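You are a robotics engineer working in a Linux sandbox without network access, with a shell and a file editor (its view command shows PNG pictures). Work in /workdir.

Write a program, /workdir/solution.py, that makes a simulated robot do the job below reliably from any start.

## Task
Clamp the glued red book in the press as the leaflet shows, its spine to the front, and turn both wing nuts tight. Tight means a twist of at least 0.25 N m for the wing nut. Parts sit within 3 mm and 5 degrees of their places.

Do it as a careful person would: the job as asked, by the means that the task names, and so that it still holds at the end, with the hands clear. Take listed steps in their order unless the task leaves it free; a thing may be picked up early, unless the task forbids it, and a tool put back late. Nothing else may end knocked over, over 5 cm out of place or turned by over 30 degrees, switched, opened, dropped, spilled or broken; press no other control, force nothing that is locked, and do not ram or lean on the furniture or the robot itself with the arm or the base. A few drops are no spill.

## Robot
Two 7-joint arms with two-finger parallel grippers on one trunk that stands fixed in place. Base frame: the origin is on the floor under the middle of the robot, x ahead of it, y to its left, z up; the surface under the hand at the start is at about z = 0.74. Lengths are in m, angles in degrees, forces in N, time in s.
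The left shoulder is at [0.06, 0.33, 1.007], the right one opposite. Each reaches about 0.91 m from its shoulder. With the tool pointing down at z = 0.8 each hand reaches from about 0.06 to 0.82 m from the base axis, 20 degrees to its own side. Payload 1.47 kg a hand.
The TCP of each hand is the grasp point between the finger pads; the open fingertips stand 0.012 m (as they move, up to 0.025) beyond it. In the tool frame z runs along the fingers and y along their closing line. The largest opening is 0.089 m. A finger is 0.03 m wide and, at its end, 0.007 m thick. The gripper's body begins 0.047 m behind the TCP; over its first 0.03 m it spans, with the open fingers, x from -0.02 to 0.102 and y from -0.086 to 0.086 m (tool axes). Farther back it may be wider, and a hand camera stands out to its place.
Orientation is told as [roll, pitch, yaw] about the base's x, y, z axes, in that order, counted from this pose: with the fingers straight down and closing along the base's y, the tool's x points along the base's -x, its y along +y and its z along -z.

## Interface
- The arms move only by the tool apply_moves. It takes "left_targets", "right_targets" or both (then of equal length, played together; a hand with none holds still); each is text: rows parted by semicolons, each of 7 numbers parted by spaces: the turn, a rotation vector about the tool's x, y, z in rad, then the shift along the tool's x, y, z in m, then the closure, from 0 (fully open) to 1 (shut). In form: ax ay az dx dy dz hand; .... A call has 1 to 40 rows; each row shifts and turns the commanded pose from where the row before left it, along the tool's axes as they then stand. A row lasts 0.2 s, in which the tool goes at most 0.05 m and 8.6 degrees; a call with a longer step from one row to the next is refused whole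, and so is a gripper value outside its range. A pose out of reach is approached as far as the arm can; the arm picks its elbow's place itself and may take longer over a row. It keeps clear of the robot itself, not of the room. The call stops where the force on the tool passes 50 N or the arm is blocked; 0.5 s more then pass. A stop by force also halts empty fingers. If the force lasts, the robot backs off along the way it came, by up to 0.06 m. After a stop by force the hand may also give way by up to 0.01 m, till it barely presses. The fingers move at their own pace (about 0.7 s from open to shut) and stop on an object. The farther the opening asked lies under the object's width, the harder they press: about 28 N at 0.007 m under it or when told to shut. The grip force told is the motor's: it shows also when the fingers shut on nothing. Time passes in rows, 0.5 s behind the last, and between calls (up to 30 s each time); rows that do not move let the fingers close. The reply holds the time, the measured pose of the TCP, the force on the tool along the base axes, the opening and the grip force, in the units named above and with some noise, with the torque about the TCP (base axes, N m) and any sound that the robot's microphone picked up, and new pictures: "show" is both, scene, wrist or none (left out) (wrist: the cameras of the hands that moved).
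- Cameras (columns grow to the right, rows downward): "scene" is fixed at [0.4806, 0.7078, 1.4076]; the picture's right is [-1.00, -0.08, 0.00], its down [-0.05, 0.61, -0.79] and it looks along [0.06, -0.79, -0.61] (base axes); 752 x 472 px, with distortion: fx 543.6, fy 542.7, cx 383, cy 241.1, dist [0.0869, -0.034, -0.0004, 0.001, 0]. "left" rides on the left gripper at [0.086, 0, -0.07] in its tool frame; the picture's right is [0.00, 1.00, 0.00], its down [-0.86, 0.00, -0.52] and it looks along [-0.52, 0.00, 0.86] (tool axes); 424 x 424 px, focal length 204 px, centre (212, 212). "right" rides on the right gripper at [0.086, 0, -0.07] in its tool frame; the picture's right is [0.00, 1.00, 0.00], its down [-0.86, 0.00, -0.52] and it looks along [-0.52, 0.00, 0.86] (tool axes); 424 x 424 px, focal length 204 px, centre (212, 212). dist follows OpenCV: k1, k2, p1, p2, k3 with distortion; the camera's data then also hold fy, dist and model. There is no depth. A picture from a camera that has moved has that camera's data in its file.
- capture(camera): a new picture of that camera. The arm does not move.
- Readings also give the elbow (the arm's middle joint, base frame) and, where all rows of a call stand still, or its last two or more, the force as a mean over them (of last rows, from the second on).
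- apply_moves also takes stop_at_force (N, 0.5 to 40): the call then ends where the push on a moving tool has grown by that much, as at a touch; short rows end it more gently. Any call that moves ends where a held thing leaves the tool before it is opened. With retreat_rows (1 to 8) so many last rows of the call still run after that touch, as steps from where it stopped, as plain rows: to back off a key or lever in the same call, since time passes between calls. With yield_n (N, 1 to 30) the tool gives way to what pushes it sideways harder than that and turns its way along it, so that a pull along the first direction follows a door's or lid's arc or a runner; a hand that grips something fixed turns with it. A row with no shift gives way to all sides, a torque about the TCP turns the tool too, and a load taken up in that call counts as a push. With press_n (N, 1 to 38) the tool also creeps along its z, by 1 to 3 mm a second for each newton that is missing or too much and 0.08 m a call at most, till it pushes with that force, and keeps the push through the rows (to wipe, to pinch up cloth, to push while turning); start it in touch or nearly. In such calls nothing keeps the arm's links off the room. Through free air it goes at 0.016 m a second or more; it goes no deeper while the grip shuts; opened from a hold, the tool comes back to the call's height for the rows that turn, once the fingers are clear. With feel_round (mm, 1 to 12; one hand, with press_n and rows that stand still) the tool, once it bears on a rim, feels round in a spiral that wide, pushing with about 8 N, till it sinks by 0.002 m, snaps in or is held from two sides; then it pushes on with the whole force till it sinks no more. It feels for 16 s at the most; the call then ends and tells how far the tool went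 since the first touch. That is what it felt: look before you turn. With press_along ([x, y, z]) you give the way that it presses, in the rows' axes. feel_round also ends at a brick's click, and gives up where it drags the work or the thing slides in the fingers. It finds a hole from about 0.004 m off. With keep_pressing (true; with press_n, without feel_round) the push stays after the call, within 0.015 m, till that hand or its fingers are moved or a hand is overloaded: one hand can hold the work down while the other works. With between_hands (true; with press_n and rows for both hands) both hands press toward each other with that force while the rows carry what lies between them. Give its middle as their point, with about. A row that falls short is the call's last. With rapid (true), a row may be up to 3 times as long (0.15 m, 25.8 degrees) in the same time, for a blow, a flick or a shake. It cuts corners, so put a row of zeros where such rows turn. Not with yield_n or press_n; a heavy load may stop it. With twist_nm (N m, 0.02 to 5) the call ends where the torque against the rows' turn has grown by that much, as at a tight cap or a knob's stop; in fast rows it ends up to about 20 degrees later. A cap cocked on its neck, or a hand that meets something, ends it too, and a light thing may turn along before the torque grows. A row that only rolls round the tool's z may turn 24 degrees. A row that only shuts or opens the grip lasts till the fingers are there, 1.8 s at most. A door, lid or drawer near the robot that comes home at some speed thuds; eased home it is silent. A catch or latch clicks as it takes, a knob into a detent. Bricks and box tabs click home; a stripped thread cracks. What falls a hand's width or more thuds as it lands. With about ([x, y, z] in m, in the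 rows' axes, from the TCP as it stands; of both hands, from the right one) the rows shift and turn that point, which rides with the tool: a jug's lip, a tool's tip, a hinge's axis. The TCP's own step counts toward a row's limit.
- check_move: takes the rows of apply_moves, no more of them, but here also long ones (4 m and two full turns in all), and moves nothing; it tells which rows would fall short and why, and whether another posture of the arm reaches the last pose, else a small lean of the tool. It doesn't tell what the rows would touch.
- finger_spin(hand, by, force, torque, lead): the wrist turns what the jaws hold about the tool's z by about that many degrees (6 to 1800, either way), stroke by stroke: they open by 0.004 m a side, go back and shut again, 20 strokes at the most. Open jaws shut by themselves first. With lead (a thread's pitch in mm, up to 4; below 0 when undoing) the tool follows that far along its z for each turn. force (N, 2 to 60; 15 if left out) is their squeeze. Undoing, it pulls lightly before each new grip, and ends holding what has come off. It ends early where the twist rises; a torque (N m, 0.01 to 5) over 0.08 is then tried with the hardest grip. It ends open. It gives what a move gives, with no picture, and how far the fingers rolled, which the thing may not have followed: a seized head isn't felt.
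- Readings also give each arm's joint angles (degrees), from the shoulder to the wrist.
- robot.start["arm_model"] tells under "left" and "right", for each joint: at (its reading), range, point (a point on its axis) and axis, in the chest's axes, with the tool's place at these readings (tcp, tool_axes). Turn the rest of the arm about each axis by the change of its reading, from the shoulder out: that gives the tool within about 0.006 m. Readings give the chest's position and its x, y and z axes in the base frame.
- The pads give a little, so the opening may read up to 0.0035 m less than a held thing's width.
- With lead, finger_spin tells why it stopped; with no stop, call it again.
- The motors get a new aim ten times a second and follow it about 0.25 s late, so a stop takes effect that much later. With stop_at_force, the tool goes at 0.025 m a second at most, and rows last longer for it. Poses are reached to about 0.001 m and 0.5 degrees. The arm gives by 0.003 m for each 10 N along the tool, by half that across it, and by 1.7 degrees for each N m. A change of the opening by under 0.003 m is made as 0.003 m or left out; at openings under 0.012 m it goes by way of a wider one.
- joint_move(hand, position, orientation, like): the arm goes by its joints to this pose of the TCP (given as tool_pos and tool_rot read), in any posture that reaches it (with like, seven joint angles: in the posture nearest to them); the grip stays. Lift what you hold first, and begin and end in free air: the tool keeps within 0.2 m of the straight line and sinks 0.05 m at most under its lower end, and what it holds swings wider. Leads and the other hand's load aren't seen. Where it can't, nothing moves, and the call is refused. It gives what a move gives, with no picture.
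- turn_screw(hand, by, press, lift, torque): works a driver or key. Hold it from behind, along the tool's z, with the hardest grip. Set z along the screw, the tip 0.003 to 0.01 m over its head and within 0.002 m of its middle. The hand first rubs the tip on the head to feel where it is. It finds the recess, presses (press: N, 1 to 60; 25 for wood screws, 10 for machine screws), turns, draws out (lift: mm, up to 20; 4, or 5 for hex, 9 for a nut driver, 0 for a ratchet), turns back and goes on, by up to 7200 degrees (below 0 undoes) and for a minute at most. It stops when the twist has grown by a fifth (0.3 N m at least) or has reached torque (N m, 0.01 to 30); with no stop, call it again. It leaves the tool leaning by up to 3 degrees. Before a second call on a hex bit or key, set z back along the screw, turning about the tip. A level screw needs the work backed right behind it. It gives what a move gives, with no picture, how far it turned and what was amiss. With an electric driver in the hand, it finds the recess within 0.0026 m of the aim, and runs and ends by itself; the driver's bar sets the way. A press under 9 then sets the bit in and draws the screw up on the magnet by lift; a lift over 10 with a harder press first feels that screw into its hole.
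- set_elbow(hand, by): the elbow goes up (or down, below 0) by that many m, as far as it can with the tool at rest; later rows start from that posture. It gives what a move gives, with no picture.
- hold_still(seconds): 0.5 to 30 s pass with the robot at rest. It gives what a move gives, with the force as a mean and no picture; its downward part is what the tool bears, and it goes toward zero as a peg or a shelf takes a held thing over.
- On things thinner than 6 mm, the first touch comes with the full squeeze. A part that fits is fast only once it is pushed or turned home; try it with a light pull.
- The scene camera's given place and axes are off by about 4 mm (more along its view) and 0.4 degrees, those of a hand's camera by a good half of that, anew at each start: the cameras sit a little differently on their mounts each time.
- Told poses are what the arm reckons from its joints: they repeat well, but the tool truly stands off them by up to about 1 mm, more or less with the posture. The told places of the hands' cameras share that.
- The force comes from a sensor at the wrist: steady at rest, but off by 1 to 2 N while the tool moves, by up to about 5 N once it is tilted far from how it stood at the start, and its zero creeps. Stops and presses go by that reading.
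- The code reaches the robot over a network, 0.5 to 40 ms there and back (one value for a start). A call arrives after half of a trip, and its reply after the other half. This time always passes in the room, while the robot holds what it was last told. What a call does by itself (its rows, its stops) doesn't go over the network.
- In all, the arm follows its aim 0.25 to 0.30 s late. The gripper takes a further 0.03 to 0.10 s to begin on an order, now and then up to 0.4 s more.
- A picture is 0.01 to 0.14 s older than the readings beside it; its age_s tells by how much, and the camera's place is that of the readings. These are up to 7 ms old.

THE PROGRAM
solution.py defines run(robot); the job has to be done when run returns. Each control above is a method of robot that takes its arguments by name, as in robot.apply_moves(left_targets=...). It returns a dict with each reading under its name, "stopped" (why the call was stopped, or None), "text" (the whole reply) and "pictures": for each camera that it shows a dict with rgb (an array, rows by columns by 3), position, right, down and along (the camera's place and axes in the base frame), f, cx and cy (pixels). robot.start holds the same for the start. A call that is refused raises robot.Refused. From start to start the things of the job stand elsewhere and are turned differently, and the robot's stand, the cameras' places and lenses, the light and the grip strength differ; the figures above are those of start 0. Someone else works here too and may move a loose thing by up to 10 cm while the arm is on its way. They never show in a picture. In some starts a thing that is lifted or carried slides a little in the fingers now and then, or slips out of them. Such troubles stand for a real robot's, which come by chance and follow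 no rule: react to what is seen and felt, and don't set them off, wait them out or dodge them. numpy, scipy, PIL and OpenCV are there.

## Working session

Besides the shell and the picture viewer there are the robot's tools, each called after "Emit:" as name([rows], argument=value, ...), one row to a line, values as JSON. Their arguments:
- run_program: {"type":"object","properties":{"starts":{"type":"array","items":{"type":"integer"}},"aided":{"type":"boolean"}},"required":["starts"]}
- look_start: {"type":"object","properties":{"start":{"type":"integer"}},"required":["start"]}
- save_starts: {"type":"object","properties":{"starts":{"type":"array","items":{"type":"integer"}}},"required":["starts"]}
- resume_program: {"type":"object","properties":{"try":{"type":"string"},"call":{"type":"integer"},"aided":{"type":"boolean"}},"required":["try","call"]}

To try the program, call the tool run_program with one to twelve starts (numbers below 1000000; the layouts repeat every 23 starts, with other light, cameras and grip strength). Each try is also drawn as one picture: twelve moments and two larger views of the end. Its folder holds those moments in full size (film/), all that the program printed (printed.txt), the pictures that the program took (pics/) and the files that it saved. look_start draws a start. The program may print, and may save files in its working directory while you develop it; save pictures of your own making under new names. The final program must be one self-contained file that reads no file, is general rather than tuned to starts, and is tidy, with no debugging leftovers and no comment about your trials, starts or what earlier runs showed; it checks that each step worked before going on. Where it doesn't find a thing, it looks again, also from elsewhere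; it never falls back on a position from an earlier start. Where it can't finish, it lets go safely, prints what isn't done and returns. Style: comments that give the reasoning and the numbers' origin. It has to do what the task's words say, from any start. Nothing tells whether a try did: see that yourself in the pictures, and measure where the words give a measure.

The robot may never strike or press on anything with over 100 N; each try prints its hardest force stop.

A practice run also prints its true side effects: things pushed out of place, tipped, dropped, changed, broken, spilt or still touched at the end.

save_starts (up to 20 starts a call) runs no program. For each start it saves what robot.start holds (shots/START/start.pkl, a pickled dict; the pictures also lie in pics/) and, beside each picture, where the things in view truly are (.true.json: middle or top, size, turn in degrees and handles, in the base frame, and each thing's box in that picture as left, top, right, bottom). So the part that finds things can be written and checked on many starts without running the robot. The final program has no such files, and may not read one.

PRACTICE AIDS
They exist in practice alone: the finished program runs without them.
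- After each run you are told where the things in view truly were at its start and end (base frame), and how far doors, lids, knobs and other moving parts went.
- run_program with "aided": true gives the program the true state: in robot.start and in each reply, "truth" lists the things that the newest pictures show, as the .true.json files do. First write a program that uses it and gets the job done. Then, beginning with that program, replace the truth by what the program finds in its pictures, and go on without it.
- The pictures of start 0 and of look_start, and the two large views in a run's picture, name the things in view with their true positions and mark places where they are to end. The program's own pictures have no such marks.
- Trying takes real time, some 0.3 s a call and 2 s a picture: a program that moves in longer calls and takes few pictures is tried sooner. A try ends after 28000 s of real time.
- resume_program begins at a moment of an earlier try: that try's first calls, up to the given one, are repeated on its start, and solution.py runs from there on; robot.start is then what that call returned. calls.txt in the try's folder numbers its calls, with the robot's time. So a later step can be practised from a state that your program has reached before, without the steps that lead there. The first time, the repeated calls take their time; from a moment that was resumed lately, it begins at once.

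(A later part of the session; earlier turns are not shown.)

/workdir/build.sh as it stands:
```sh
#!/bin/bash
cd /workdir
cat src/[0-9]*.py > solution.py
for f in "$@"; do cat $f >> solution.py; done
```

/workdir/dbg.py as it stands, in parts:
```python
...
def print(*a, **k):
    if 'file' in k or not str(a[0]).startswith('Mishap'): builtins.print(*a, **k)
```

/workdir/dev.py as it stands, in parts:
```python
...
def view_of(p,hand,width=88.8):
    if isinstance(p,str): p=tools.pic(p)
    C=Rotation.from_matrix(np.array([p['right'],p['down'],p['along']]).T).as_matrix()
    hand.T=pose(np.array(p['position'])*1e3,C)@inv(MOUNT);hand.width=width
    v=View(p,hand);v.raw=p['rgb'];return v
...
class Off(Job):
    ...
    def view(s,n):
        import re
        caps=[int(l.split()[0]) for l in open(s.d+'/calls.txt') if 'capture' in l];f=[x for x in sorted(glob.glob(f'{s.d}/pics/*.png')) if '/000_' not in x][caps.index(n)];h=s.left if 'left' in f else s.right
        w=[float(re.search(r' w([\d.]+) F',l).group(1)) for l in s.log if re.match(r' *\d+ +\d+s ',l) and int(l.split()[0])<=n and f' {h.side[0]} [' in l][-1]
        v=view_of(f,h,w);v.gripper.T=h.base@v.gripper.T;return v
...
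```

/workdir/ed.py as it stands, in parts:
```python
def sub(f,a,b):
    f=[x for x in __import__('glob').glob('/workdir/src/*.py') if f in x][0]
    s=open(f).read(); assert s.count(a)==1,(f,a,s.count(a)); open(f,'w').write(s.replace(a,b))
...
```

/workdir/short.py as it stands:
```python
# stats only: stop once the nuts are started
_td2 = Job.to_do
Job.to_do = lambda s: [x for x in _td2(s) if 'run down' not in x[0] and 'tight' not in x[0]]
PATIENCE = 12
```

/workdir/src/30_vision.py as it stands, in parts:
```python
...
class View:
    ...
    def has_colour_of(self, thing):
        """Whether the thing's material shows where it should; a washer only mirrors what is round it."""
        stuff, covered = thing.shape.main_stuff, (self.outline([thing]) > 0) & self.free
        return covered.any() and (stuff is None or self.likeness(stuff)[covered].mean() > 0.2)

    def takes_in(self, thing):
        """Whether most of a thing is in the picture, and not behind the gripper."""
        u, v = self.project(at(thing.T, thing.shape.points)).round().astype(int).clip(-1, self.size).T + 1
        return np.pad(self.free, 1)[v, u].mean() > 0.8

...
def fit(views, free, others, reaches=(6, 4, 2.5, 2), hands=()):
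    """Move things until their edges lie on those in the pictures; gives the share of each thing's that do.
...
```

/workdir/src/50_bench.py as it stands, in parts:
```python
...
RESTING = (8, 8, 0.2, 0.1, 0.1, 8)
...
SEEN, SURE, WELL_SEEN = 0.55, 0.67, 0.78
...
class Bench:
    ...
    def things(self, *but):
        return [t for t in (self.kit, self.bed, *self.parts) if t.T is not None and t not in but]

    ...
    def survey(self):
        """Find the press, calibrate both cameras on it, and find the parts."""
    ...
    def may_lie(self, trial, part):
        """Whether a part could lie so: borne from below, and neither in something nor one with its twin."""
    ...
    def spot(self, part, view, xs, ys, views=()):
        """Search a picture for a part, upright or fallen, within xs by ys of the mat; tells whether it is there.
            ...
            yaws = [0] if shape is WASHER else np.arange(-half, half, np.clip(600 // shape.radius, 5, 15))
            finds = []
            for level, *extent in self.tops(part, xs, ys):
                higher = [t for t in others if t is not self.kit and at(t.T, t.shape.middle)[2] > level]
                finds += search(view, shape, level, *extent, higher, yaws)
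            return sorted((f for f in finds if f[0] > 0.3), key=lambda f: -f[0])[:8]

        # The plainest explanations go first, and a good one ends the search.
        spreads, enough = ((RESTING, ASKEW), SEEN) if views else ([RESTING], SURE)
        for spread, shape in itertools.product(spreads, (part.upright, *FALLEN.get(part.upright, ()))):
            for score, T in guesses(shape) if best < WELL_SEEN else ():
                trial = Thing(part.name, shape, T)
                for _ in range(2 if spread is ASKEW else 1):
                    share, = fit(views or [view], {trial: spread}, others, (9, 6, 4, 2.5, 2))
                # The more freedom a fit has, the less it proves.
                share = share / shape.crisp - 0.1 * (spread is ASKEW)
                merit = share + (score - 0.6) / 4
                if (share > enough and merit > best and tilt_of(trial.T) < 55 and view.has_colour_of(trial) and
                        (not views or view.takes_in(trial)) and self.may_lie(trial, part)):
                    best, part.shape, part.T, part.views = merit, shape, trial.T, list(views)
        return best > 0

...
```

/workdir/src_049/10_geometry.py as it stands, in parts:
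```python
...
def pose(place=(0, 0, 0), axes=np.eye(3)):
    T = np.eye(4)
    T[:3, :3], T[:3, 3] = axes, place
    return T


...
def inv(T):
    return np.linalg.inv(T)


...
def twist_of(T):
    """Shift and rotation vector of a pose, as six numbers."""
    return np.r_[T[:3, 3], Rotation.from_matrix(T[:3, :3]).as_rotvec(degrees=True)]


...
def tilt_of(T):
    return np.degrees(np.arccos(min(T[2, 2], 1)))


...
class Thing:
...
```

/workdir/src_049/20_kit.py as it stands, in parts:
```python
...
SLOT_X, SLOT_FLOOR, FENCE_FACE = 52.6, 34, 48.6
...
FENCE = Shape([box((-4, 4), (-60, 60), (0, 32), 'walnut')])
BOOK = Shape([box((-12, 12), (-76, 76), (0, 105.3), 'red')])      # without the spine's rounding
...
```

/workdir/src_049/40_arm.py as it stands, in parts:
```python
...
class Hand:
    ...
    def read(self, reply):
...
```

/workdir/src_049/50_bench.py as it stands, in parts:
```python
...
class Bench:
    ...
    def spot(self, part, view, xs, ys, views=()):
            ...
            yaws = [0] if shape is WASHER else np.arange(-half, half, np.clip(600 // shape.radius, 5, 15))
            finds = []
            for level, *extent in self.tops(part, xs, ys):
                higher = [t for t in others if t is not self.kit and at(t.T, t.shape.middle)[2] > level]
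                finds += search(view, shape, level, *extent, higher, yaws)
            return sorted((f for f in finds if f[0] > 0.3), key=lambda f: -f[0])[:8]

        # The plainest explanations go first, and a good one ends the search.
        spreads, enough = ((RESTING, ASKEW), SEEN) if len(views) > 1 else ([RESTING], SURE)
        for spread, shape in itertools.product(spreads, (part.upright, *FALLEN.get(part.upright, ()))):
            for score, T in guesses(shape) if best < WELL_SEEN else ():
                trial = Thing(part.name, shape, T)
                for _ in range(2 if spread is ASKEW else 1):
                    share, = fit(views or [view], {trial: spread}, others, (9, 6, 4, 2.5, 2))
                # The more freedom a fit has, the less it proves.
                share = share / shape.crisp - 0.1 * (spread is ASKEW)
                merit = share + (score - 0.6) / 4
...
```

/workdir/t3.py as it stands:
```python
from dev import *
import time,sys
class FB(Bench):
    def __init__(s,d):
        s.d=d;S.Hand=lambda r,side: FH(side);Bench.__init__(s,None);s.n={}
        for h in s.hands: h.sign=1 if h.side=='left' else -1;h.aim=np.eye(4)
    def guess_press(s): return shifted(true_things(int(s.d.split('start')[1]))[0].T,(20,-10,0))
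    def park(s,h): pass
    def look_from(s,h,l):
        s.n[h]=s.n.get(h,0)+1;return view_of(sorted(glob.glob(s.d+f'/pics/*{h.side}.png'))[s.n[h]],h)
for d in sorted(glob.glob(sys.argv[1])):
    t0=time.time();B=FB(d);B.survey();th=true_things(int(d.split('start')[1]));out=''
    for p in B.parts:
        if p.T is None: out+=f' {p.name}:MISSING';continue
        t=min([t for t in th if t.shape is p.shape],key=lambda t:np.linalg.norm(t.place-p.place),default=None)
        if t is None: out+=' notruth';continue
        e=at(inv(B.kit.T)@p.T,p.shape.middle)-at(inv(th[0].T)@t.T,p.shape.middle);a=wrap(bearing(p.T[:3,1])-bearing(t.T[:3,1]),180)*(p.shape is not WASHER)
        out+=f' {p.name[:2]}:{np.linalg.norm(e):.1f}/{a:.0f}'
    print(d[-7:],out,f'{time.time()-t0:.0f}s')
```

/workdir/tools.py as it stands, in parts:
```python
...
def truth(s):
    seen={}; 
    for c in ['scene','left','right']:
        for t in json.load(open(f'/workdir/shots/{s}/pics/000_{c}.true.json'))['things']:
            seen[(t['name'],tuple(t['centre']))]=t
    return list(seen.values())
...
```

```bash
cd /workdir && (python3 t3.py 'runs/049*' > /tmp/a.txt & python3 t3.py 'runs/032*' > /tmp/b.txt; wait; cat /tmp/a.txt /tmp/b.txt) | cut -c1-150; cat > t14.py <<'EOF'
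from dev import *
import time
exec(open('t3.py').read().split('for d in sorted')[0])
d='runs/049_start317'; B=FB(d); B.survey()
B.fence.T=B.bed.T@pose((SLOT_X,0,34))
for ns in ((131,134,138),(148,152,155),(162,165,169),(179,182,186,189),(179,182,186,189,193,197)):
    vs=[view_of(f'{d}/pics/{n:03d}_left.png',B.left) for n in ns]
    for v in vs: v.gripper.T=B.left.base@v.gripper.T
    B.book.T=None
    r=[B.spot(B.book,v,(-300,150),(-520,520),vs) for v in (vs if len(ns)==3 else vs[-1:])]
    print(ns,r,B.book.T is not None and (twist_of(inv(B.kit.T)@B.book.T),B.book.shape is BOOK))
EOF
python3 t14.py
```

```text
tart316  bo:0.2/-0 pr:0.4/-0 cr:0.3/-1 fe:0.3/0 wi:0.1/-1 wi:0.1/1 wa:0.3/0 wa:0.5/-0 21s
tart317  bo:0.1/-0 pr:0.3/-0 cr:0.2/0 fe:19.5/0 wi:0.6/0 wi:0.2/1 wa:0.3/-0 wa:0.6/0 20s
tart318  bo:0.4/0 pr:0.4/-0 cr:0.2/0 fe:0.3/0 wi:0.3/1 wi:0.3/0 wa:0.3/0 wa:0.5/-0 17s
tart319  bo:0.3/0 pr:0.2/-0 cr:0.2/0 fe:0.3/0 wi:0.2/-0 wi:0.2/0 wa:0.3/-0 wa:0.4/0 17s
tart320  bo:0.2/-0 pr:0.2/-0 cr:0.3/-0 fe:16.8/0 wi:0.1/-0 wi:0.2/-1 wa:0.3/-0 wa:0.4/0 17s
tart102  bo:0.2/0 pr:0.2/0 cr:0.2/0 fe:0.3/0 wi:0.2/-0 wi:0.2/-0 wa:0.3/0 wa:0.5/0 18s
tart104  bo:0.4/-0 pr:0.4/-1 cr:0.3/0 fe:0.3/-0 wi:0.3/0 wi:0.5/-1 wa:0.5/0 wa:0.6/0 17s
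tart106  bo:0.4/0 pr:0.1/0 cr:0.1/0 fe:0.3/-0 wi:0.1/-1 wi:0.2/-0 wa:0.3/-0 wa:0.3/-0 16s
tart108  bo:0.1/-0 pr:0.4/-0 cr:0.4/-0 fe:0.2/-1 wi:0.3/0 wi:0.4/-0 wa:0.8/0 wa:0.5/0 16s
tart110  bo:0.1/0 pr:0.4/-0 cr:0.3/0 fe:0.2/-0 wi:0.3/1 wi:0.2/0 wa:0.5/0 wa:0.5/0 17s
tart113  bo:0.3/0 pr:0.2/-0 cr:0.2/-0 fe:16.1/0 wi:0.3/-0 wi:0.3/0 wa:0.4/0 wa:0.5/0 16s
tart121  bo:0.1/0 pr:0.3/-0 cr:0.2/0 fe:0.2/-0 wi:0.1/0 wi:0.2/0 wa:0.4/-0 wa:0.4/0 16s
tart123  bo:0.3/0 pr:0.3/-0 cr:0.2/0 fe:0.1/0 wi:0.1/-0 wi:0.1/0 wa:0.3/-0 wa:0.5/-0 17s
tart126  bo:0.3/-0 pr:0.5/-0 cr:0.3/-0 fe:0.5/0 wi:0.2/-1 wi:0.1/-0 wa:0.4/-0 wa:0.4/0 17s
tart128  bo:0.3/0 pr:0.2/-0 cr:0.3/-0 fe:0.4/-1 wi:0.2/-0 wi:0.2/-0 wa:0.3/0 wa:0.5/0 17s
tart134  bo:0.4/-0 pr:0.4/-0 cr:0.2/-0 fe:0.3/-0 wi:0.2/1 wi:0.2/-0 wa:0.3/0 wa:0.5/0 17s
tart137  bo:0.1/0 pr:0.1/0 cr:0.3/0 fe:0.5/-0 wi:0.4/-0 wi:0.3/-0 wa:0.6/0 wa:0.4/0 17s
(131, 134, 138) [False, False, False] False
(148, 152, 155) [False, False, False] False
(162, 165, 169) [False, False, False] False
(179, 182, 186, 189) [False] False
(179, 182, 186, 189, 193, 197) [False] False
```

```bash
cd /workdir && cat > t14.py <<'EOF'
from dev import *
import time
exec(open('t3.py').read().split('for d in sorted')[0])
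d='runs/049_start317'; B=FB(d); B.survey()
print('fence',twist_of(inv(B.kit.T)@B.fence.T),[ (t['centre'],t['yaw']) for t in tools.truth(317%23) if 'fence' in t['name']],B.kit.place)
B.fence.T=B.bed.T@pose((SLOT_X,0,34))
of=S.fit
def fit2(views,free,others,reaches=(6,4,2.5,2),hands=()):
    t=list(free)[0];T0=t.T;r=of(views,free,others,reaches,hands)
    if r[0]>.3: print('   ',t.shape is BOOK,list(free.values())[0][3],twist_of(inv(B.kit.T)@T0).round()[[0,1,5]],twist_of(inv(B.kit.T)@t.T).round(),round(r[0]/.75,2),[int(v.takes_in(t)) for v in views],[int(v.has_colour_of(t)) for v in views])
    return r
S.fit=fit2
for ns in ((131,134,138),(179,182,186,189,193,197,201)):
    vs=[view_of(f'{d}/pics/{n:03d}_left.png',B.left) for n in ns]
    for v in vs: v.gripper.T=B.left.base@v.gripper.T
    B.book.T=None
    S.fit(vs,{Thing('b',BOOK,B.kit.T@pose((-135,120,0))):RESTING},B.things())
    for v in (vs if len(ns)==3 else vs[3:]): print(B.spot(B.book,v,(-300,150),(-520,520),vs))
EOF
python3 t14.py
```

```text
fence [-154.6   170.71   -0.13   -0.03   -0.08  -58.01] [([0.597, 0.246, 0.765], 32.0)] [735.21  66.68 748.67]
    True 0.1 [-135.  120.    0.] [-135.  120.    0.    0.    0.   -0.] 1.26 [1, 0, 0] [0, 0, 1]
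    True 0.1 [-136.  113.   -0.] [-137.  113.   -9.   -0.   -0.   -0.] 0.87 [1, 0, 0] [0, 0, 1]
    True 0.1 [-134.  121.   -0.] [-135.  120.   -0.   -0.   -0.   -0.] 1.26 [1, 0, 0] [0, 0, 1]
    True 0.1 [-133.  131.   -0.] [-134.  123.   -9.   -0.   -0.   -1.] 0.88 [1, 0, 0] [0, 0, 1]
    True 0.1 [-136.   92.   -0.] [-137.  103.   -9.   -0.   -0.   -0.] 0.75 [1, 0, 0] [0, 0, 1]
    True 0.1 [-138.   96.   -0.] [-135.  114.   -0.   -0.   -0.   -1.] 1.06 [1, 0, 0] [0, 0, 1]
    True 0.1 [-134.  163.   -0.] [-135.  164.   -0.   -0.   -0.    0.] 0.66 [1, 0, 0] [0, 0, 1]
    False 0.1 [-177.  111.   -0.] [-176.  116.   -0.   -0.   -0.   -0.] 0.66 [1, 0, 0] [0, 0, 1]
    False 0.1 [-177.   84.   -0.] [-176.   82.   -0.   -0.   -0.   -1.] 0.65 [0, 0, 0] [0, 0, 1]
    False 0.1 [-177.  142.   -0.] [-176.  140.   -0.   -0.   -0.    1.] 0.59 [1, 0, 0] [0, 0, 1]
    True 20 [-136.  113.   -0.] [-135.  122.   -1.    1.   -0.   -0.] 1.22 [1, 0, 0] [0, 0, 1]
    True 20 [-135.  122.   -0.] [-135.  121.   -1.    1.   -0.   -0.] 1.2 [1, 0, 0] [0, 0, 1]
    True 20 [-134.  121.   -0.] [-135.  122.   -1.    1.   -0.   -0.] 1.21 [1, 0, 0] [0, 0, 1]
    True 20 [-135.  122.   -0.] [-135.  121.   -1.    1.   -0.   -0.] 1.21 [1, 0, 0] [0, 0, 1]
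    True 20 [-133.  131.   -0.] [-135.  122.  -13.   -0.    0.   -0.] 1.12 [1, 0, 0] [0, 0, 1]
    True 20 [-135.  122.   -0.] [-134.  124.  -18.    5.   -2.   -1.] 0.91 [1, 0, 0] [0, 0, 1]
    True 20 [-136.   92.   -0.] [-136.  121.  -10.   10.   -0.   -0.] 0.87 [1, 0, 0] [0, 0, 1]
    True 20 [-136.  121.   -0.] [-136.  122.  -10.   10.   -0.   -0.] 0.9 [1, 0, 0] [0, 0, 1]
    True 20 [-138.   96.   -0.] [-135.  117.   -0.    4.    0.   -1.] 1.03 [1, 0, 0] [0, 0, 1]
    True 20 [-135.  117.   -1.] [-135.  117.   -0.    4.    0.   -1.] 1.03 [1, 0, 0] [0, 0, 1]
    True 20 [-134.  163.   -0.] [-136.  165.    3.   -2.    1.    2.] 0.63 [1, 0, 0] [0, 0, 1]
    True 20 [-136.  165.    2.] [-136.  165.    4.   -2.    1.    2.] 0.64 [1, 0, 0] [0, 0, 1]
    False 20 [-177.  111.   -0.] [-175.  116.    5.   -1.    1.    0.] 0.72 [1, 0, 0] [0, 0, 1]
    False 20 [-175.  116.    0.] [-175.  116.    5.   -1.    1.    0.] 0.72 [1, 0, 0] [0, 0, 1]
    False 20 [-177.   84.   -0.] [-176.   85.    3.    2.   -1.   -1.] 0.72 [0, 0, 0] [0, 0, 1]
    False 20 [-176.   85.   -1.] [-176.   85.    4.    2.    0.   -1.] 0.68 [0, 0, 0] [0, 0, 1]
    False 20 [-177.  142.   -0.] [-175.  145.    5.   -0.   -1.    0.] 0.59 [1, 0, 0] [0, 0, 1]
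    False 20 [-175.  145.    0.] [-175.  147.    5.   -1.   -1.    1.] 0.65 [1, 0, 0] [0, 0, 1]
False
    True 0.1 [-136.  116.   -0.] [-137.  113.   -9.   -0.   -0.    0.] 0.99 [1, 0, 0] [0, 0, 1]
    True 0.1 [-169.  231.   -0.] [-166.  234.   -9.   -0.   -0.    0.] 0.45 [1, 1, 0] [0, 0, 0]
    True 0.1 [-121.  104.   12.] [-126.  106.   -9.   -0.   -0.   10.] 0.72 [1, 0, 0] [0, 0, 1]
    True 0.1 [-186.  232.   -0.] [-184.  234.   -0.   -0.   -0.    0.] 0.56 [0, 1, 0] [0, 0, 0]
    True 0.1 [-216.  235.   -0.] [-216.  239.   -0.   -0.   -0.    0.] 0.41 [0, 1, 0] [0, 0, 0]
    True 20 [-136.  116.   -0.] [-135.  122.   -1.    1.   -0.   -0.] 1.23 [1, 0, 0] [0, 0, 1]
    True 20 [-135.  122.   -0.] [-135.  121.   -1.    1.   -0.   -0.] 1.21 [1, 0, 0] [0, 0, 1]
    True 20 [-169.  231.   -0.] [-175.  238.    2.    4.    9.   -1.] 0.61 [1, 1, 0] [0, 0, 0]
    True 20 [-175.  238.   -1.] [-179.  238.    3.    4.   11.   -1.] 0.67 [1, 1, 0] [0, 0, 0]
    True 20 [-121.  104.   12.] [-124.  108.  -11.    2.    0.   11.] 0.63 [1, 0, 0] [0, 0, 1]
    True 20 [-124.  108.   11.] [-121.  118.   -6.    4.   -3.    9.] 0.73 [1, 0, 0] [0, 0, 1]
    True 20 [-186.  232.   -0.] [-191.  238.   -7.    3.    2.   -1.] 0.63 [0, 1, 0] [0, 0, 0]
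    True 20 [-191.  238.   -1.] [-197.  240.  -11.    5.    6.   -3.] 0.52 [0, 1, 0] [0, 0, 0]
    True 20 [-216.  235.   -0.] [-217.  238.    0.   -0.    0.    0.] 0.7 [0, 1, 0] [0, 0, 0]
    True 20 [-217.  238.    0.] [-217.  239.    0.   -0.   -0.    0.] 0.71 [0, 1, 0] [0, 0, 0]
False
    True 0.1 [-109.  146.  -12.] [-108.  147.   -9.   -0.   -0.  -12.] 0.42 [1, 0, 0] [0, 0, 1]
    True 0.1 [-116.  120.  -12.] [-114.  125.   -0.   -0.   -0.  -15.] 0.43 [1, 0, 0] [0, 0, 1]
    True 0.1 [-112.  125.  -18.] [-113.  119.   -9.   -0.   -0.  -17.] 0.52 [1, 0, 0] [0, 0, 1]
    True 0.1 [-118.  107.  -18.] [-117.  107.   -9.   -0.   -0.  -19.] 0.44 [1, 0, 0] [0, 0, 1]
    False 0.1 [-163.  104.  -18.] [-167.  103.   -9.   -0.   -0.  -14.] 0.44 [1, 0, 0] [0, 0, 1]
    False 0.1 [-159.   99.  -24.] [-157.  100.   -0.   -0.   -0.  -25.] 0.47 [1, 0, 0] [0, 0, 1]
    False 0.1 [-174.  114.   -6.] [-176.  115.   -0.   -0.   -0.   -0.] 0.62 [1, 0, 0] [0, 0, 1]
    False 0.1 [-180.  113.   -0.] [-181.  111.   -9.   -0.   -0.    0.] 0.51 [1, 0, 0] [0, 0, 1]
    True 20 [-104.  156.  -12.] [-103.  157.   -7.    3.   -1.  -12.] 0.43 [1, 0, 0] [0, 0, 1]
    True 20 [-109.  146.  -12.] [-103.  143.  -15.   -1.   -4.  -13.] 0.44 [1, 0, 0] [0, 0, 1]
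    True 20 [-103.  143.  -13.] [-100.  146.  -17.    4.   -6.  -13.] 0.42 [1, 0, 0] [0, 0, 1]
    True 20 [-116.  120.  -12.] [-116.  124.    5.    0.    1.  -14.] 0.47 [1, 0, 0] [0, 0, 1]
    True 20 [-116.  124.  -14.] [-117.  122.    8.   -1.    2.  -14.] 0.49 [1, 0, 0] [0, 0, 1]
    True 20 [-112.  125.  -18.] [-113.  125.   -3.    1.    0.  -16.] 0.58 [1, 0, 0] [0, 0, 1]
    True 20 [-113.  125.  -16.] [-113.  125.   -2.    1.    0.  -16.] 0.62 [1, 0, 0] [0, 0, 1]
    True 20 [-118.  107.  -18.] [-115.  125.   -6.    6.    1.  -16.] 0.53 [1, 0, 0] [0, 0, 1]
    True 20 [-115.  125.  -16.] [-112.  129.   -5.    8.    0.  -16.] 0.6 [1, 0, 0] [0, 0, 1]
    False 20 [-157.  122.  -18.] [-158.  127.   -3.   -1.   -4.  -14.] 0.42 [1, 0, 0] [0, 0, 1]
    False 20 [-158.  127.  -14.] [-164.  121.  -12.   -4.   -1.  -11.] 0.46 [1, 0, 0] [0, 0, 1]
    False 20 [-166.  107.  -16.] [-170.  101.  -15.   -3.   -2.  -14.] 0.53 [1, 0, 0] [0, 0, 1]
    False 20 [-159.   99.  -24.] [-157.  100.   -1.   -1.    1.  -25.] 0.47 [1, 0, 0] [0, 0, 1]
    False 20 [-157.  100.  -25.] [-157.  100.    1.   -2.   -1.  -25.] 0.46 [1, 0, 0] [0, 0, 1]
    False 20 [-174.  114.   -6.] [-175.  116.    5.   -1.    1.    0.] 0.73 [1, 0, 0] [0, 0, 1]
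    False 20 [-175.  116.    0.] [-175.  116.    5.   -1.    1.    0.] 0.72 [1, 0, 0] [0, 0, 1]
    False 20 [-180.  113.   -0.] [-181.  114.   -8.   -5.    3.    2.] 0.59 [1, 0, 0] [0, 0, 1]
    False 20 [-181.  114.    2.] [-181.  114.   -9.   -5.    3.    2.] 0.58 [1, 0, 0] [0, 0, 1]
False
    True 0.1 [-135.  120.    0.] [-135.  119.    0.    0.    0.   -0.] 1.2 [1, 0, 0, 1, 0, 1, 0] [0, 0, 1, 0, 0, 0, 1]
False
    True 0.1 [-142.  123.   -6.] [-140.  126.   -9.   -0.   -0.   -7.] 0.62 [1, 0, 0, 1, 0, 1, 0] [0, 0, 1, 0, 0, 0, 1]
    True 0.1 [-121.  123.   12.] [-121.  119.   -9.   -0.   -0.   12.] 0.65 [1, 0, 0, 1, 0, 1, 0] [0, 0, 1, 0, 0, 0, 1]
    True 0.1 [-145.  141.  -12.] [-145.  137.   -9.   -0.   -0.  -13.] 0.42 [1, 0, 0, 1, 0, 0, 0] [0, 0, 1, 0, 0, 0, 1]
    True 20 [-142.  123.   -6.] [-142.  127.   -7.    0.    1.   -7.] 0.63 [1, 0, 0, 1, 0, 1, 0] [0, 0, 1, 0, 0, 0, 1]
    True 20 [-142.  127.   -7.] [-142.  126.   -8.    0.    2.   -6.] 0.65 [1, 0, 0, 1, 0, 1, 0] [0, 0, 1, 0, 0, 0, 1]
    True 20 [-121.  123.   12.] [-119.  123.   -7.    3.   -1.   12.] 0.67 [1, 0, 0, 1, 0, 1, 0] [0, 0, 1, 0, 0, 0, 1]
    True 20 [-119.  123.   12.] [-120.  116.   -7.    0.    0.   14.] 0.61 [1, 0, 0, 1, 0, 1, 0] [0, 0, 1, 0, 0, 0, 1]
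    True 20 [-145.  141.  -12.] [-142.  136.  -14.   -1.   -2.  -14.] 0.58 [1, 0, 0, 1, 0, 1, 0] [0, 0, 1, 0, 0, 0, 1]
    True 20 [-142.  136.  -14.] [-143.  133.  -18.   -1.   -3.  -15.] 0.57 [1, 0, 0, 1, 0, 1, 0] [0, 0, 1, 0, 0, 0, 1]
False
False
    True 0.1 [-136.  122.   -0.] [-135.  120.   -9.   -0.   -0.   -0.] 0.84 [1, 0, 0, 1, 0, 1, 0] [0, 0, 1, 0, 0, 0, 1]
    True 0.1 [-125.  117.   -0.] [-131.  119.   -0.   -0.   -0.    1.] 0.63 [1, 0, 0, 1, 0, 1, 0] [0, 0, 1, 0, 0, 0, 1]
    True 0.1 [-112.  119.  -12.] [-113.  116.   -9.   -0.   -0.  -14.] 0.43 [1, 0, 0, 1, 0, 1, 0] [0, 0, 1, 0, 0, 0, 1]
    False 0.1 [-174.  123.   -0.] [-177.  123.   -0.   -0.   -0.    0.] 0.59 [1, 0, 0, 1, 0, 1, 0] [0, 0, 1, 0, 0, 0, 1]
    False 0.1 [-198.  114.   84.] [-199.  116.   -0.   -0.    0.   89.] 0.47 [0, 0, 0, 1, 0, 1, 0] [0, 0, 1, 0, 0, 0, 1]
    True 20 [-136.  122.   -0.] [-135.  120.   -0.    0.   -0.   -0.] 1.21 [1, 0, 0, 1, 0, 1, 0] [0, 0, 1, 0, 0, 0, 1]
    True 20 [-135.  120.   -0.] [-135.  120.    0.    0.   -0.   -0.] 1.2 [1, 0, 0, 1, 0, 1, 0] [0, 0, 1, 0, 0, 0, 1]
    True 20 [-125.  117.   -0.] [-136.  124.   -1.    2.    3.   -0.] 0.74 [1, 0, 0, 1, 0, 1, 0] [0, 0, 1, 0, 0, 0, 1]
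    True 20 [-136.  124.   -0.] [-135.  124.   -8.    4.    0.    0.] 0.89 [1, 0, 0, 1, 0, 1, 0] [0, 0, 1, 0, 0, 0, 1]
    True 20 [-111.  126.  -19.] [-115.  130.    0.    4.    6.  -17.] 0.44 [1, 0, 0, 1, 0, 1, 0] [0, 0, 1, 0, 0, 0, 1]
    True 20 [-117.   96.    6.] [-117.   97.    7.   -2.    0.    5.] 0.42 [0, 0, 0, 1, 0, 1, 0] [0, 0, 1, 0, 0, 0, 1]
    True 20 [-112.  119.  -12.] [-120.  120.  -13.    2.    6.  -14.] 0.47 [1, 0, 0, 1, 0, 1, 0] [0, 0, 1, 0, 0, 0, 1]
    True 20 [-120.  120.  -14.] [-123.  122.  -13.    3.    8.  -14.] 0.47 [1, 0, 0, 1, 0, 1, 0] [0, 0, 1, 0, 0, 0, 1]
    True 20 [-123.  105.    7.] [-133.  112.   -9.    5.   11.    6.] 0.46 [1, 0, 0, 1, 0, 1, 0] [0, 0, 1, 0, 0, 0, 1]
    False 20 [-95. 120.  -0.] [-94. 120.   0.  -3.  -6.   0.] 0.41 [1, 0, 0, 1, 0, 1, 0] [0, 0, 0, 0, 0, 0, 1]
    False 20 [-163.  137.  -12.] [-162.  138.  -13.   -0.  -10.  -11.] 0.46 [1, 1, 0, 1, 0, 1, 0] [0, 0, 1, 0, 0, 0, 1]
    False 20 [-162.  138.  -11.] [-160.  142.  -12.   -0.  -15.  -10.] 0.45 [1, 1, 0, 1, 0, 1, 0] [0, 0, 1, 0, 0, 0, 1]
    False 20 [-100.  120.  -11.] [-101.  121.   -8.    3.   -7.   -9.] 0.4 [1, 0, 0, 1, 0, 1, 0] [0, 0, 1, 0, 0, 0, 1]
    False 20 [-174.  123.   -0.] [-178.  124.    1.    2.   12.    0.] 0.49 [1, 0, 0, 1, 0, 1, 0] [0, 0, 1, 0, 0, 0, 1]
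    False 20 [-178.  124.    0.] [-178.  124.    1.    3.   10.   -0.] 0.48 [1, 0, 0, 1, 0, 1, 0] [0, 0, 1, 0, 0, 0, 1]
    False 20 [-198.  114.   84.] [-200.  114.   -4.    1.    0.   88.] 0.43 [0, 0, 0, 1, 0, 1, 0] [0, 0, 1, 0, 0, 0, 1]
    False 20 [-200.  114.   88.] [-200.  113.   -5.    3.    4.   87.] 0.47 [0, 0, 0, 1, 0, 1, 0] [0, 0, 1, 0, 0, 0, 1]
False
```

```bash
cd /workdir && cat > t15.py <<'EOF'
from dev import *
import time
exec(open('t3.py').read().split('for d in sorted')[0])
of=S.fit
def fit2(views,free,others,reaches=(6,4,2.5,2),hands=()):
    t=list(free)[0];T0=t.T;r=of(views,free,others,reaches,hands)
    if r[0]>.5 and t.name=='fence': print('   ',t.shape is FENCE,list(free.values())[0][3],twist_of(inv(B.kit.T)@T0).round()[[0,1,2,5]],twist_of(inv(B.kit.T)@t.T).round()[[0,1,2,5]],round(r[0],2),[int(v.takes_in(t)) for v in views],[int(v.has_colour_of(t)) for v in views])
    return r
S.fit=fit2
for d in ('runs/049_start317','runs/049_start320','runs/032_start113'):
    B=FB(d); B.survey()
    print('fence',twist_of(inv(B.kit.T)@B.fence.T).round(),[(np.array(t['centre'])*1e3-B.kit.place).round() for t in tools.truth(int(d[-3:])%23) if 'fence' in t['name']])
EOF
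python3 t15.py
```

```text
    True 0.1 [-142.  186.   -9.  -54.] [-142.  186.   -9.  -59.] 0.62 [1, 1, 0, 0, 0] [1, 1, 1, 1, 1]
    True 0.1 [-138.  180.   -0.  -63.] [-138.  181.   -0.  -58.] 0.88 [1, 1, 0, 0, 1] [1, 1, 1, 1, 1]
    True 0.1 [-160.  174.   -9.  -54.] [-159.  175.   -9.  -58.] 0.55 [1, 1, 0, 1, 0] [1, 1, 1, 1, 1]
    True 0.1 [-156.  171.   -0.  -63.] [-155.  171.   -0.  -58.] 0.72 [1, 1, 0, 1, 0] [1, 1, 1, 1, 1]
    True 0.1 [-171.  159.   -0.  -54.] [-172.  160.   -0.  -58.] 0.61 [1, 1, 0, 1, 0] [1, 1, 1, 1, 1]
    True 0.1 [-124.  195.   -9.  -63.] [-128.  194.   -9.  -59.] 0.59 [1, 1, 0, 0, 1] [1, 1, 1, 1, 1]
fence [-155.  171.   -0.   -0.   -0.  -58.] [array([-138.,  179.,   16.])]
    True 0.1 [-199.  210.   -9.    9.] [-203.  207.   -9.    4.] 0.68 [1, 0, 0, 0, 1] [1, 0, 1, 1, 1]
    True 0.1 [-198.  210.   -0.    9.] [-200.  209.   -0.    4.] 0.94 [1, 0, 0, 0, 1] [1, 0, 1, 1, 1]
    True 0.1 [-201.  231.   -0.    9.] [-201.  226.   -0.    4.] 0.7 [1, 0, 0, 1, 1] [1, 0, 1, 1, 1]
    True 0.1 [-205.  240.   -9.    9.] [-206.  239.   -9.    4.] 0.56 [1, 0, 0, 1, 1] [1, 0, 1, 1, 1]
    True 0.1 [-204.  249.   -0.    9.] [-203.  243.   -0.    4.] 0.63 [1, 0, 0, 1, 1] [1, 0, 0, 1, 1]
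fence [-201.  226.   -0.   -0.   -0.    4.] [array([-201.,  208.,   17.])]
    True 0.1 [-202.  210.   -9.    0.] [-203.  207.   -9.    4.] 0.68 [1, 0, 0, 0, 1] [1, 0, 1, 1, 1]
    True 0.1 [-198.  210.   -0.    9.] [-200.  209.   -0.    4.] 0.95 [1, 0, 0, 0, 1] [1, 0, 1, 1, 1]
    True 0.1 [-201.  234.   -0.    9.] [-201.  225.   -0.    4.] 0.72 [1, 0, 0, 1, 1] [1, 0, 1, 1, 1]
    True 0.1 [-202.  231.   -9.    0.] [-205.  231.   -9.    4.] 0.56 [1, 0, 0, 1, 1] [1, 0, 1, 1, 1]
    True 0.1 [-204.  252.   -0.    9.] [-203.  247.   -0.    4.] 0.56 [1, 0, 0, 1, 1] [1, 0, 0, 1, 1]
fence [-201.  225.   -0.   -0.   -0.    4.] [array([-201.,  209.,   17.])]
```

```bash
cd /workdir && cp src_049/30_vision.py src_049/50_bench.py src/ && python3 - <<'EOF'
from ed import *
sub('50_', '''                if (share > enough and merit > best and tilt_of(trial.T) < 55 and
                        view.has_colour_of(trial) and self.may_lie(trial, part)):''',
'''                if (share > enough and merit > best and tilt_of(trial.T) < 55 and self.may_lie(trial, part) and
                        any(v.has_colour_of(trial) for v in views or [view])):''')
sub('50_', "if len(views) > 1 else ([RESTING], SURE)", "if views else ([RESTING], SURE)")
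EOF
./build.sh; cat > t14.py <<'EOF'
from dev import *
import time
exec(open('t3.py').read().split('for d in sorted')[0])
d='runs/049_start317'; B=FB(d); B.survey()
B.fence.T=B.bed.T@pose((SLOT_X,0,34))
for ns in ((131,134,138),(148,152,155),(162,165,169),(179,182,186)):
    vs=[view_of(f'{d}/pics/{n:03d}_left.png',B.left) for n in ns]
    for v in vs: v.gripper.T=B.left.base@v.gripper.T
    B.book.T=None
    r=any(B.spot(B.book,v,(-300,150),(-520,520),vs) for v in vs)
    print(ns,r,B.book.T is not None and (twist_of(inv(B.kit.T)@B.book.T),B.book.shape is BOOK))
EOF
(python3 t14.py; python3 t3.py 'runs/049*') > /tmp/a.txt & python3 t3.py 'runs/032*' > /tmp/b.txt; wait; cat /tmp/a.txt; awk '{m=0;for(i=2;i<NF;i++){split($i,a,/[:\/]/); if(a[2]+0>m)m=a[2]+0; if($i~/MISS|notr/)m=99}; printf "%s:%s ",$1,m}' /tmp/b.txt
```

```text
(131, 134, 138) True (array([-135.25,  119.51,   -0.25,   -0.04,   -0.02,   -0.26]), True)
(148, 152, 155) True (array([-135.08,  119.5 ,   -0.26,   -0.04,   -0.02,   -0.22]), True)
(162, 165, 169) True (array([-135.3 ,  119.2 ,   -0.24,   -0.05,   -0.02,   -0.21]), True)
(179, 182, 186) True (array([-135.17,  119.1 ,   -0.23,   -0.05,   -0.04,   -0.16]), True)
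tart316  bo:0.2/-0 pr:0.4/-0 cr:0.3/-1 fe:0.3/0 wi:0.1/-1 wi:0.1/1 wa:0.3/0 wa:0.5/-0 16s
tart317  bo:0.1/-0 pr:0.3/-0 cr:0.2/0 fe:0.2/0 wi:0.6/0 wi:0.2/1 wa:0.3/-0 wa:0.6/0 21s
tart318  bo:0.4/0 pr:0.4/-0 cr:0.2/0 fe:0.3/0 wi:0.3/1 wi:0.3/0 wa:0.3/0 wa:0.5/-0 17s
tart319  bo:0.3/0 pr:0.2/-0 cr:0.2/0 fe:0.3/0 wi:0.2/-0 wi:0.2/0 wa:0.3/-0 wa:0.4/0 17s
tart320  bo:0.2/-0 pr:0.2/-0 cr:0.3/-0 fe:0.3/0 wi:0.1/-0 wi:0.2/-1 wa:0.3/-0 wa:0.4/0 17s
tart102:0.5 tart104:0.6 tart106:0.4 tart108:0.8 tart110:0.5 tart113:0.5 tart121:0.4 tart123:0.5 tart126:0.5 tart128:0.5 tart134:0.5 tart137:0.6 
```

```bash
cd /workdir; ./build.sh dbg.py short.py
```

```text
(no output)
```

Emit:
run_program(starts=[324,325,326,327,328,329,330,331,332,333])

```text
start 324: the program ran to its end; ended at 320 s after 226 calls; force stops 0; side effects: none; picture: runs/050_start324/film.png
truly, at the start (base frame, m): fence strip middle [0.493, 0.184, 0.765], turned -69.0 degrees; glued book middle [0.725, 0.235, 0.803], turned 0.0 degrees; pressing board middle [0.605, 0.235, 0.762], turned -90.0 degrees; cross bar middle [0.721, -0.336, 0.76], turned 81.0 degrees; washer middle [0.628, -0.255, 0.758], turned -90.0 degrees; washer middle [0.628, -0.355, 0.758], turned -90.0 degrees; wing nut middle [0.549, -0.35, 0.762], turned -23.0 degrees; wing nut middle [0.541, -0.436, 0.762], turned 123.0 degrees; press kit board middle [0.63, -0.035, 0.759], turned -90.0 degrees; book press bed middle [0.685, -0.035, 0.814], turned -90.0 degrees
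truly, at the end (base frame, m): fence strip middle [0.738, -0.035, 0.799], turned -90.0 degrees; glued book middle [0.679, -0.035, 0.807], turned 177.0 degrees; pressing board middle [0.686, -0.036, 0.832], turned -90.0 degrees; cross bar middle [0.686, -0.034, 0.856], turned 90.0 degrees; washer middle [0.685, 0.07, 0.868], turned -70.0 degrees; washer middle [0.685, -0.141, 0.868], turned -73.0 degrees; wing nut middle [0.685, -0.14, 0.89], turned 14.0 degrees; wing nut middle [0.685, 0.07, 0.89], turned -147.0 degrees
The book is clamped and both wing nuts are tight.

start 325: the program ran to its end; ended at 371 s after 248 calls; force stops 0; side effects: none; picture: runs/050_start325/film.png
truly, at the start (base frame, m): fence strip middle [0.508, 0.385, 0.765], turned -90.0 degrees; glued book middle [0.725, 0.385, 0.803], turned 0.0 degrees; pressing board middle [0.614, 0.414, 0.762], turned -103.0 degrees; cross bar middle [0.715, -0.165, 0.76], turned -90.0 degrees; washer middle [0.628, -0.105, 0.758], turned -90.0 degrees; washer middle [0.628, -0.205, 0.758], turned -90.0 degrees; wing nut middle [0.564, -0.171, 0.762], turned -124.0 degrees; wing nut middle [0.547, -0.3, 0.762], turned -153.0 degrees; press kit board middle [0.63, 0.115, 0.759], turned -90.0 degrees; book press bed middle [0.685, 0.115, 0.814], turned -90.0 degrees
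truly, at the end (base frame, m): fence strip middle [0.738, 0.115, 0.799], turned 90.0 degrees; glued book middle [0.679, 0.116, 0.807], turned 178.0 degrees; pressing board middle [0.686, 0.115, 0.832], turned 90.0 degrees; cross bar middle [0.685, 0.116, 0.856], turned -90.0 degrees; washer middle [0.685, 0.22, 0.868], turned -66.0 degrees; washer middle [0.685, 0.011, 0.868], turned -72.0 degrees; wing nut middle [0.685, 0.01, 0.89], turned -151.0 degrees; wing nut middle [0.685, 0.22, 0.89], turned -143.0 degrees
The book is clamped and both wing nuts are tight.

start 326: the program ran to its end; ended at 329 s after 228 calls; force stops 0; side effects: none; picture: runs/050_start326/film.png
truly, at the start (base frame, m): fence strip middle [0.508, 0.185, 0.765], turned -90.0 degrees; glued book middle [0.725, 0.185, 0.803], turned 0.0 degrees; pressing board middle [0.61, 0.224, 0.762], turned -96.0 degrees; cross bar middle [0.715, -0.365, 0.76], turned -90.0 degrees; washer middle [0.628, -0.305, 0.758], turned -90.0 degrees; washer middle [0.628, -0.405, 0.758], turned -90.0 degrees; wing nut middle [0.55, -0.335, 0.762], turned 171.0 degrees; wing nut middle [0.545, -0.405, 0.762], turned -90.0 degrees; press kit board middle [0.63, -0.085, 0.759], turned -90.0 degrees; book press bed middle [0.685, -0.085, 0.814], turned -90.0 degrees
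truly, at the end (base frame, m): fence strip middle [0.738, -0.086, 0.799], turned -90.0 degrees; glued book middle [0.679, -0.084, 0.807], turned 176.0 degrees; pressing board middle [0.686, -0.086, 0.832], turned -90.0 degrees; cross bar middle [0.685, -0.085, 0.856], turned 90.0 degrees; washer middle [0.685, 0.019, 0.868], turned -62.0 degrees; washer middle [0.685, -0.191, 0.868], turned -64.0 degrees; wing nut middle [0.685, -0.19, 0.89], turned -167.0 degrees; wing nut middle [0.685, 0.02, 0.89], turned 30.0 degrees
The book is clamped and both wing nuts are tight.

start 327: the program ran to its end; ended at 406 s after 283 calls; force stops 0; side effects: none; picture: runs/050_start327/film.png
truly, at the start (base frame, m): fence strip middle [0.448, 0.292, 0.744], turned -75.0 degrees; glued book middle [0.725, 0.385, 0.803], turned 0.0 degrees; pressing board middle [0.59, 0.483, 0.762], turned 98.0 degrees; cross bar middle [0.715, -0.165, 0.76], turned -90.0 degrees; washer middle [0.628, -0.105, 0.758], turned -90.0 degrees; washer middle [0.628, -0.205, 0.758], turned -90.0 degrees; wing nut middle [0.538, -0.061, 0.762], turned 162.0 degrees; wing nut middle [0.543, -0.28, 0.762], turned -154.0 degrees; press kit board middle [0.63, 0.115, 0.759], turned -90.0 degrees
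truly, at the end (base frame, m): fence strip middle [0.738, 0.115, 0.799], turned -90.0 degrees; glued book middle [0.679, 0.116, 0.807], turned 175.0 degrees; pressing board middle [0.687, 0.114, 0.832], turned -90.0 degrees; cross bar middle [0.686, 0.116, 0.856], turned -90.0 degrees; washer middle [0.686, 0.221, 0.868], turned -67.0 degrees; washer middle [0.685, 0.011, 0.868], turned -77.0 degrees; wing nut middle [0.685, 0.011, 0.89], turned -150.0 degrees; wing nut middle [0.685, 0.221, 0.89], turned -141.0 degrees
The book is clamped and both wing nuts are tight.

start 328: the program ran to its end; ended at 369 s after 257 calls; force stops 0; side effects: none; picture: runs/050_start328/film.png
truly, at the start (base frame, m): fence strip middle [0.535, 0.14, 0.765], turned 92.0 degrees; glued book middle [0.725, 0.185, 0.803], turned 0.0 degrees; pressing board middle [0.605, 0.185, 0.762], turned -90.0 degrees; cross bar middle [0.715, -0.365, 0.76], turned -90.0 degrees; washer middle [0.628, -0.305, 0.758], turned -90.0 degrees; washer middle [0.628, -0.405, 0.758], turned -90.0 degrees; wing nut middle [0.545, -0.305, 0.762], turned -90.0 degrees; wing nut middle [0.535, -0.495, 0.762], turned 122.0 degrees; press kit board middle [0.63, -0.085, 0.759], turned -90.0 degrees; book press bed middle [0.685, -0.085, 0.814], turned -90.0 degrees
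truly, at the end (base frame, m): fence strip middle [0.739, -0.085, 0.799], turned 90.0 degrees; glued book middle [0.681, -0.085, 0.807], turned 179.0 degrees; pressing board middle [0.686, -0.085, 0.832], turned -90.0 degrees; cross bar middle [0.686, -0.084, 0.856], turned 90.0 degrees; washer middle [0.686, 0.02, 0.868], turned -60.0 degrees; washer middle [0.686, -0.19, 0.868], turned -60.0 degrees; wing nut middle [0.685, -0.19, 0.89], turned -168.0 degrees; wing nut middle [0.685, 0.02, 0.89], turned -151.0 degrees
The book is clamped and both wing nuts are tight.

start 329: the program ran to its end; ended at 382 s after 258 calls; force stops 0; side effects: none; picture: runs/050_start329/film.png
truly, at the start (base frame, m): fence strip middle [0.558, 0.385, 0.765], turned -90.0 degrees; glued book middle [0.775, 0.385, 0.803], turned 0.0 degrees; pressing board middle [0.665, 0.395, 0.762], turned -179.0 degrees; cross bar middle [0.765, -0.165, 0.76], turned -90.0 degrees; washer middle [0.678, -0.105, 0.758], turned -90.0 degrees; washer middle [0.678, -0.205, 0.758], turned -90.0 degrees; wing nut middle [0.579, -0.133, 0.762], turned -68.0 degrees; wing nut middle [0.559, -0.281, 0.762], turned -27.0 degrees; press kit board middle [0.68, 0.115, 0.759], turned -90.0 degrees; book press bed middle [0.735, 0.115, 0.814], turned -90.0 degrees
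truly, at the end (base frame, m): fence strip middle [0.79, 0.114, 0.799], turned 90.0 degrees; glued book middle [0.731, 0.115, 0.807], turned -179.0 degrees; pressing board middle [0.737, 0.115, 0.832], turned 90.0 degrees; cross bar middle [0.736, 0.115, 0.856], turned -90.0 degrees; washer middle [0.736, 0.01, 0.868], turned -81.0 degrees; washer middle [0.736, 0.22, 0.868], turned -63.0 degrees; wing nut middle [0.735, 0.01, 0.89], turned 27.0 degrees; wing nut middle [0.736, 0.22, 0.89], turned 40.0 degrees
The book is clamped and both wing nuts are tight.

start 330: the program ran to its end; ended at 184 s after 109 calls; force stops 0; side effects: none; picture: runs/050_start330/film.png
truly, at the start (base frame, m): fence strip middle [0.5, 0.33, 0.765], turned -179.0 degrees; glued book middle [0.675, 0.385, 0.803], turned 0.0 degrees; pressing board middle [0.562, 0.413, 0.762], turned 11.0 degrees; cross bar middle [0.667, -0.219, 0.76], turned 73.0 degrees; washer middle [0.578, -0.105, 0.758], turned -90.0 degrees; washer middle [0.578, -0.205, 0.758], turned -90.0 degrees; wing nut middle [0.514, -0.112, 0.762], turned 151.0 degrees; wing nut middle [0.498, -0.296, 0.762], turned 18.0 degrees; press kit board middle [0.58, 0.115, 0.759], turned -90.0 degrees; book press bed middle [0.635, 0.115, 0.814], turned -90.0 degrees
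truly, at the end (base frame, m): fence strip middle [0.688, 0.115, 0.799], turned 90.0 degrees; glued book middle [0.675, 0.385, 0.803], turned 0.0 degrees; pressing board middle [0.562, 0.413, 0.762], turned 11.0 degrees; cross bar middle [0.667, -0.219, 0.76], turned 73.0 degrees; washer middle [0.578, -0.105, 0.758], turned -90.0 degrees; washer middle [0.578, -0.205, 0.758], turned -90.0 degrees; wing nut middle [0.514, -0.112, 0.762], turned 151.0 degrees; wing nut middle [0.498, -0.296, 0.762], turned 18.0 degrees
Not done: fence in its slot, book on the bed, pressing board on the book, cross bar on the rods, left washer on its rod, right washer on its rod, left wing nut on its rod, right wing nut on its rod

start 331: the program ran to its end; ended at 343 s after 244 calls; force stops 0; side effects: none; picture: runs/050_start331/film.png
truly, at the start (base frame, m): fence strip middle [0.486, 0.147, 0.765], turned -44.0 degrees; glued book middle [0.725, 0.235, 0.803], turned 0.0 degrees; pressing board middle [0.587, 0.305, 0.762], turned -67.0 degrees; cross bar middle [0.738, -0.343, 0.76], turned 88.0 degrees; washer middle [0.628, -0.255, 0.758], turned -90.0 degrees; washer middle [0.628, -0.355, 0.758], turned -90.0 degrees; wing nut middle [0.555, -0.32, 0.762], turned 26.0 degrees; wing nut middle [0.56, -0.401, 0.762], turned 159.0 degrees; press kit board middle [0.63, -0.035, 0.759], turned -90.0 degrees; book press bed middle [0.685, -0.035, 0.814], turned -90.0 degrees
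truly, at the end (base frame, m): fence strip middle [0.739, -0.035, 0.799], turned -90.0 degrees; glued book middle [0.68, -0.035, 0.807], turned -180.0 degrees; pressing board middle [0.686, -0.035, 0.832], turned -90.0 degrees; cross bar middle [0.686, -0.034, 0.856], turned 90.0 degrees; washer middle [0.685, 0.071, 0.868], turned -68.0 degrees; washer middle [0.685, -0.139, 0.868], turned -73.0 degrees; wing nut middle [0.685, 0.07, 0.89], turned 34.0 degrees; wing nut middle [0.685, -0.14, 0.89], turned -161.0 degrees
The book is clamped and both wing nuts are tight.

start 332: the program ran to its end; ended at 353 s after 248 calls; force stops 0; side effects: none; picture: runs/050_start332/film.png
truly, at the start (base frame, m): fence strip middle [0.458, 0.235, 0.765], turned -90.0 degrees; glued book middle [0.675, 0.235, 0.803], turned 0.0 degrees; pressing board middle [0.539, 0.213, 0.762], turned 87.0 degrees; cross bar middle [0.66, -0.37, 0.76], turned -99.0 degrees; washer middle [0.578, -0.255, 0.758], turned -90.0 degrees; washer middle [0.578, -0.355, 0.758], turned -90.0 degrees; wing nut middle [0.483, -0.217, 0.762], turned 83.0 degrees; wing nut middle [0.477, -0.32, 0.762], turned 98.0 degrees; press kit board middle [0.58, -0.035, 0.759], turned -90.0 degrees; book press bed middle [0.635, -0.035, 0.814], turned -90.0 degrees
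truly, at the end (base frame, m): fence strip middle [0.688, -0.035, 0.799], turned -90.0 degrees; glued book middle [0.63, -0.034, 0.807], turned 170.0 degrees; pressing board middle [0.636, -0.035, 0.832], turned -90.0 degrees; cross bar middle [0.635, -0.035, 0.856], turned -90.0 degrees; washer middle [0.635, -0.139, 0.868], turned -85.0 degrees; washer middle [0.635, 0.07, 0.868], turned -56.0 degrees; wing nut middle [0.635, 0.07, 0.89], turned 35.0 degrees; wing nut middle [0.635, -0.14, 0.89], turned -156.0 degrees
The book is clamped and both wing nuts are tight.

start 333: the program ran to its end; ended at 548 s after 369 calls; force stops 0; side effects: none; picture: runs/050_start333/film.png
truly, at the start (base frame, m): fence strip middle [0.508, 0.335, 0.765], turned -90.0 degrees; glued book middle [0.725, 0.335, 0.803], turned 0.0 degrees; pressing board middle [0.605, 0.335, 0.762], turned -90.0 degrees; cross bar middle [0.694, -0.288, 0.76], turned -91.0 degrees; washer middle [0.628, -0.155, 0.758], turned -90.0 degrees; washer middle [0.628, -0.255, 0.758], turned -90.0 degrees; wing nut middle [0.545, -0.155, 0.762], turned -90.0 degrees; wing nut middle [0.538, -0.234, 0.762], turned -54.0 degrees; press kit board middle [0.63, 0.065, 0.759], turned -90.0 degrees; book press bed middle [0.685, 0.065, 0.814], turned -90.0 degrees
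truly, at the end (base frame, m): fence strip middle [0.739, 0.065, 0.799], turned 90.0 degrees; glued book middle [0.68, 0.065, 0.807], turned 179.0 degrees; pressing board middle [0.686, 0.065, 0.832], turned 90.0 degrees; cross bar middle [0.686, 0.066, 0.856], turned -90.0 degrees; washer middle [0.686, 0.17, 0.868], turned -69.0 degrees; washer middle [0.686, -0.04, 0.868], turned -80.0 degrees; wing nut middle [0.685, 0.17, 0.89], turned -141.0 degrees; wing nut middle [0.685, -0.04, 0.89], turned -160.0 degrees
The book is clamped and both wing nuts are tight.
```

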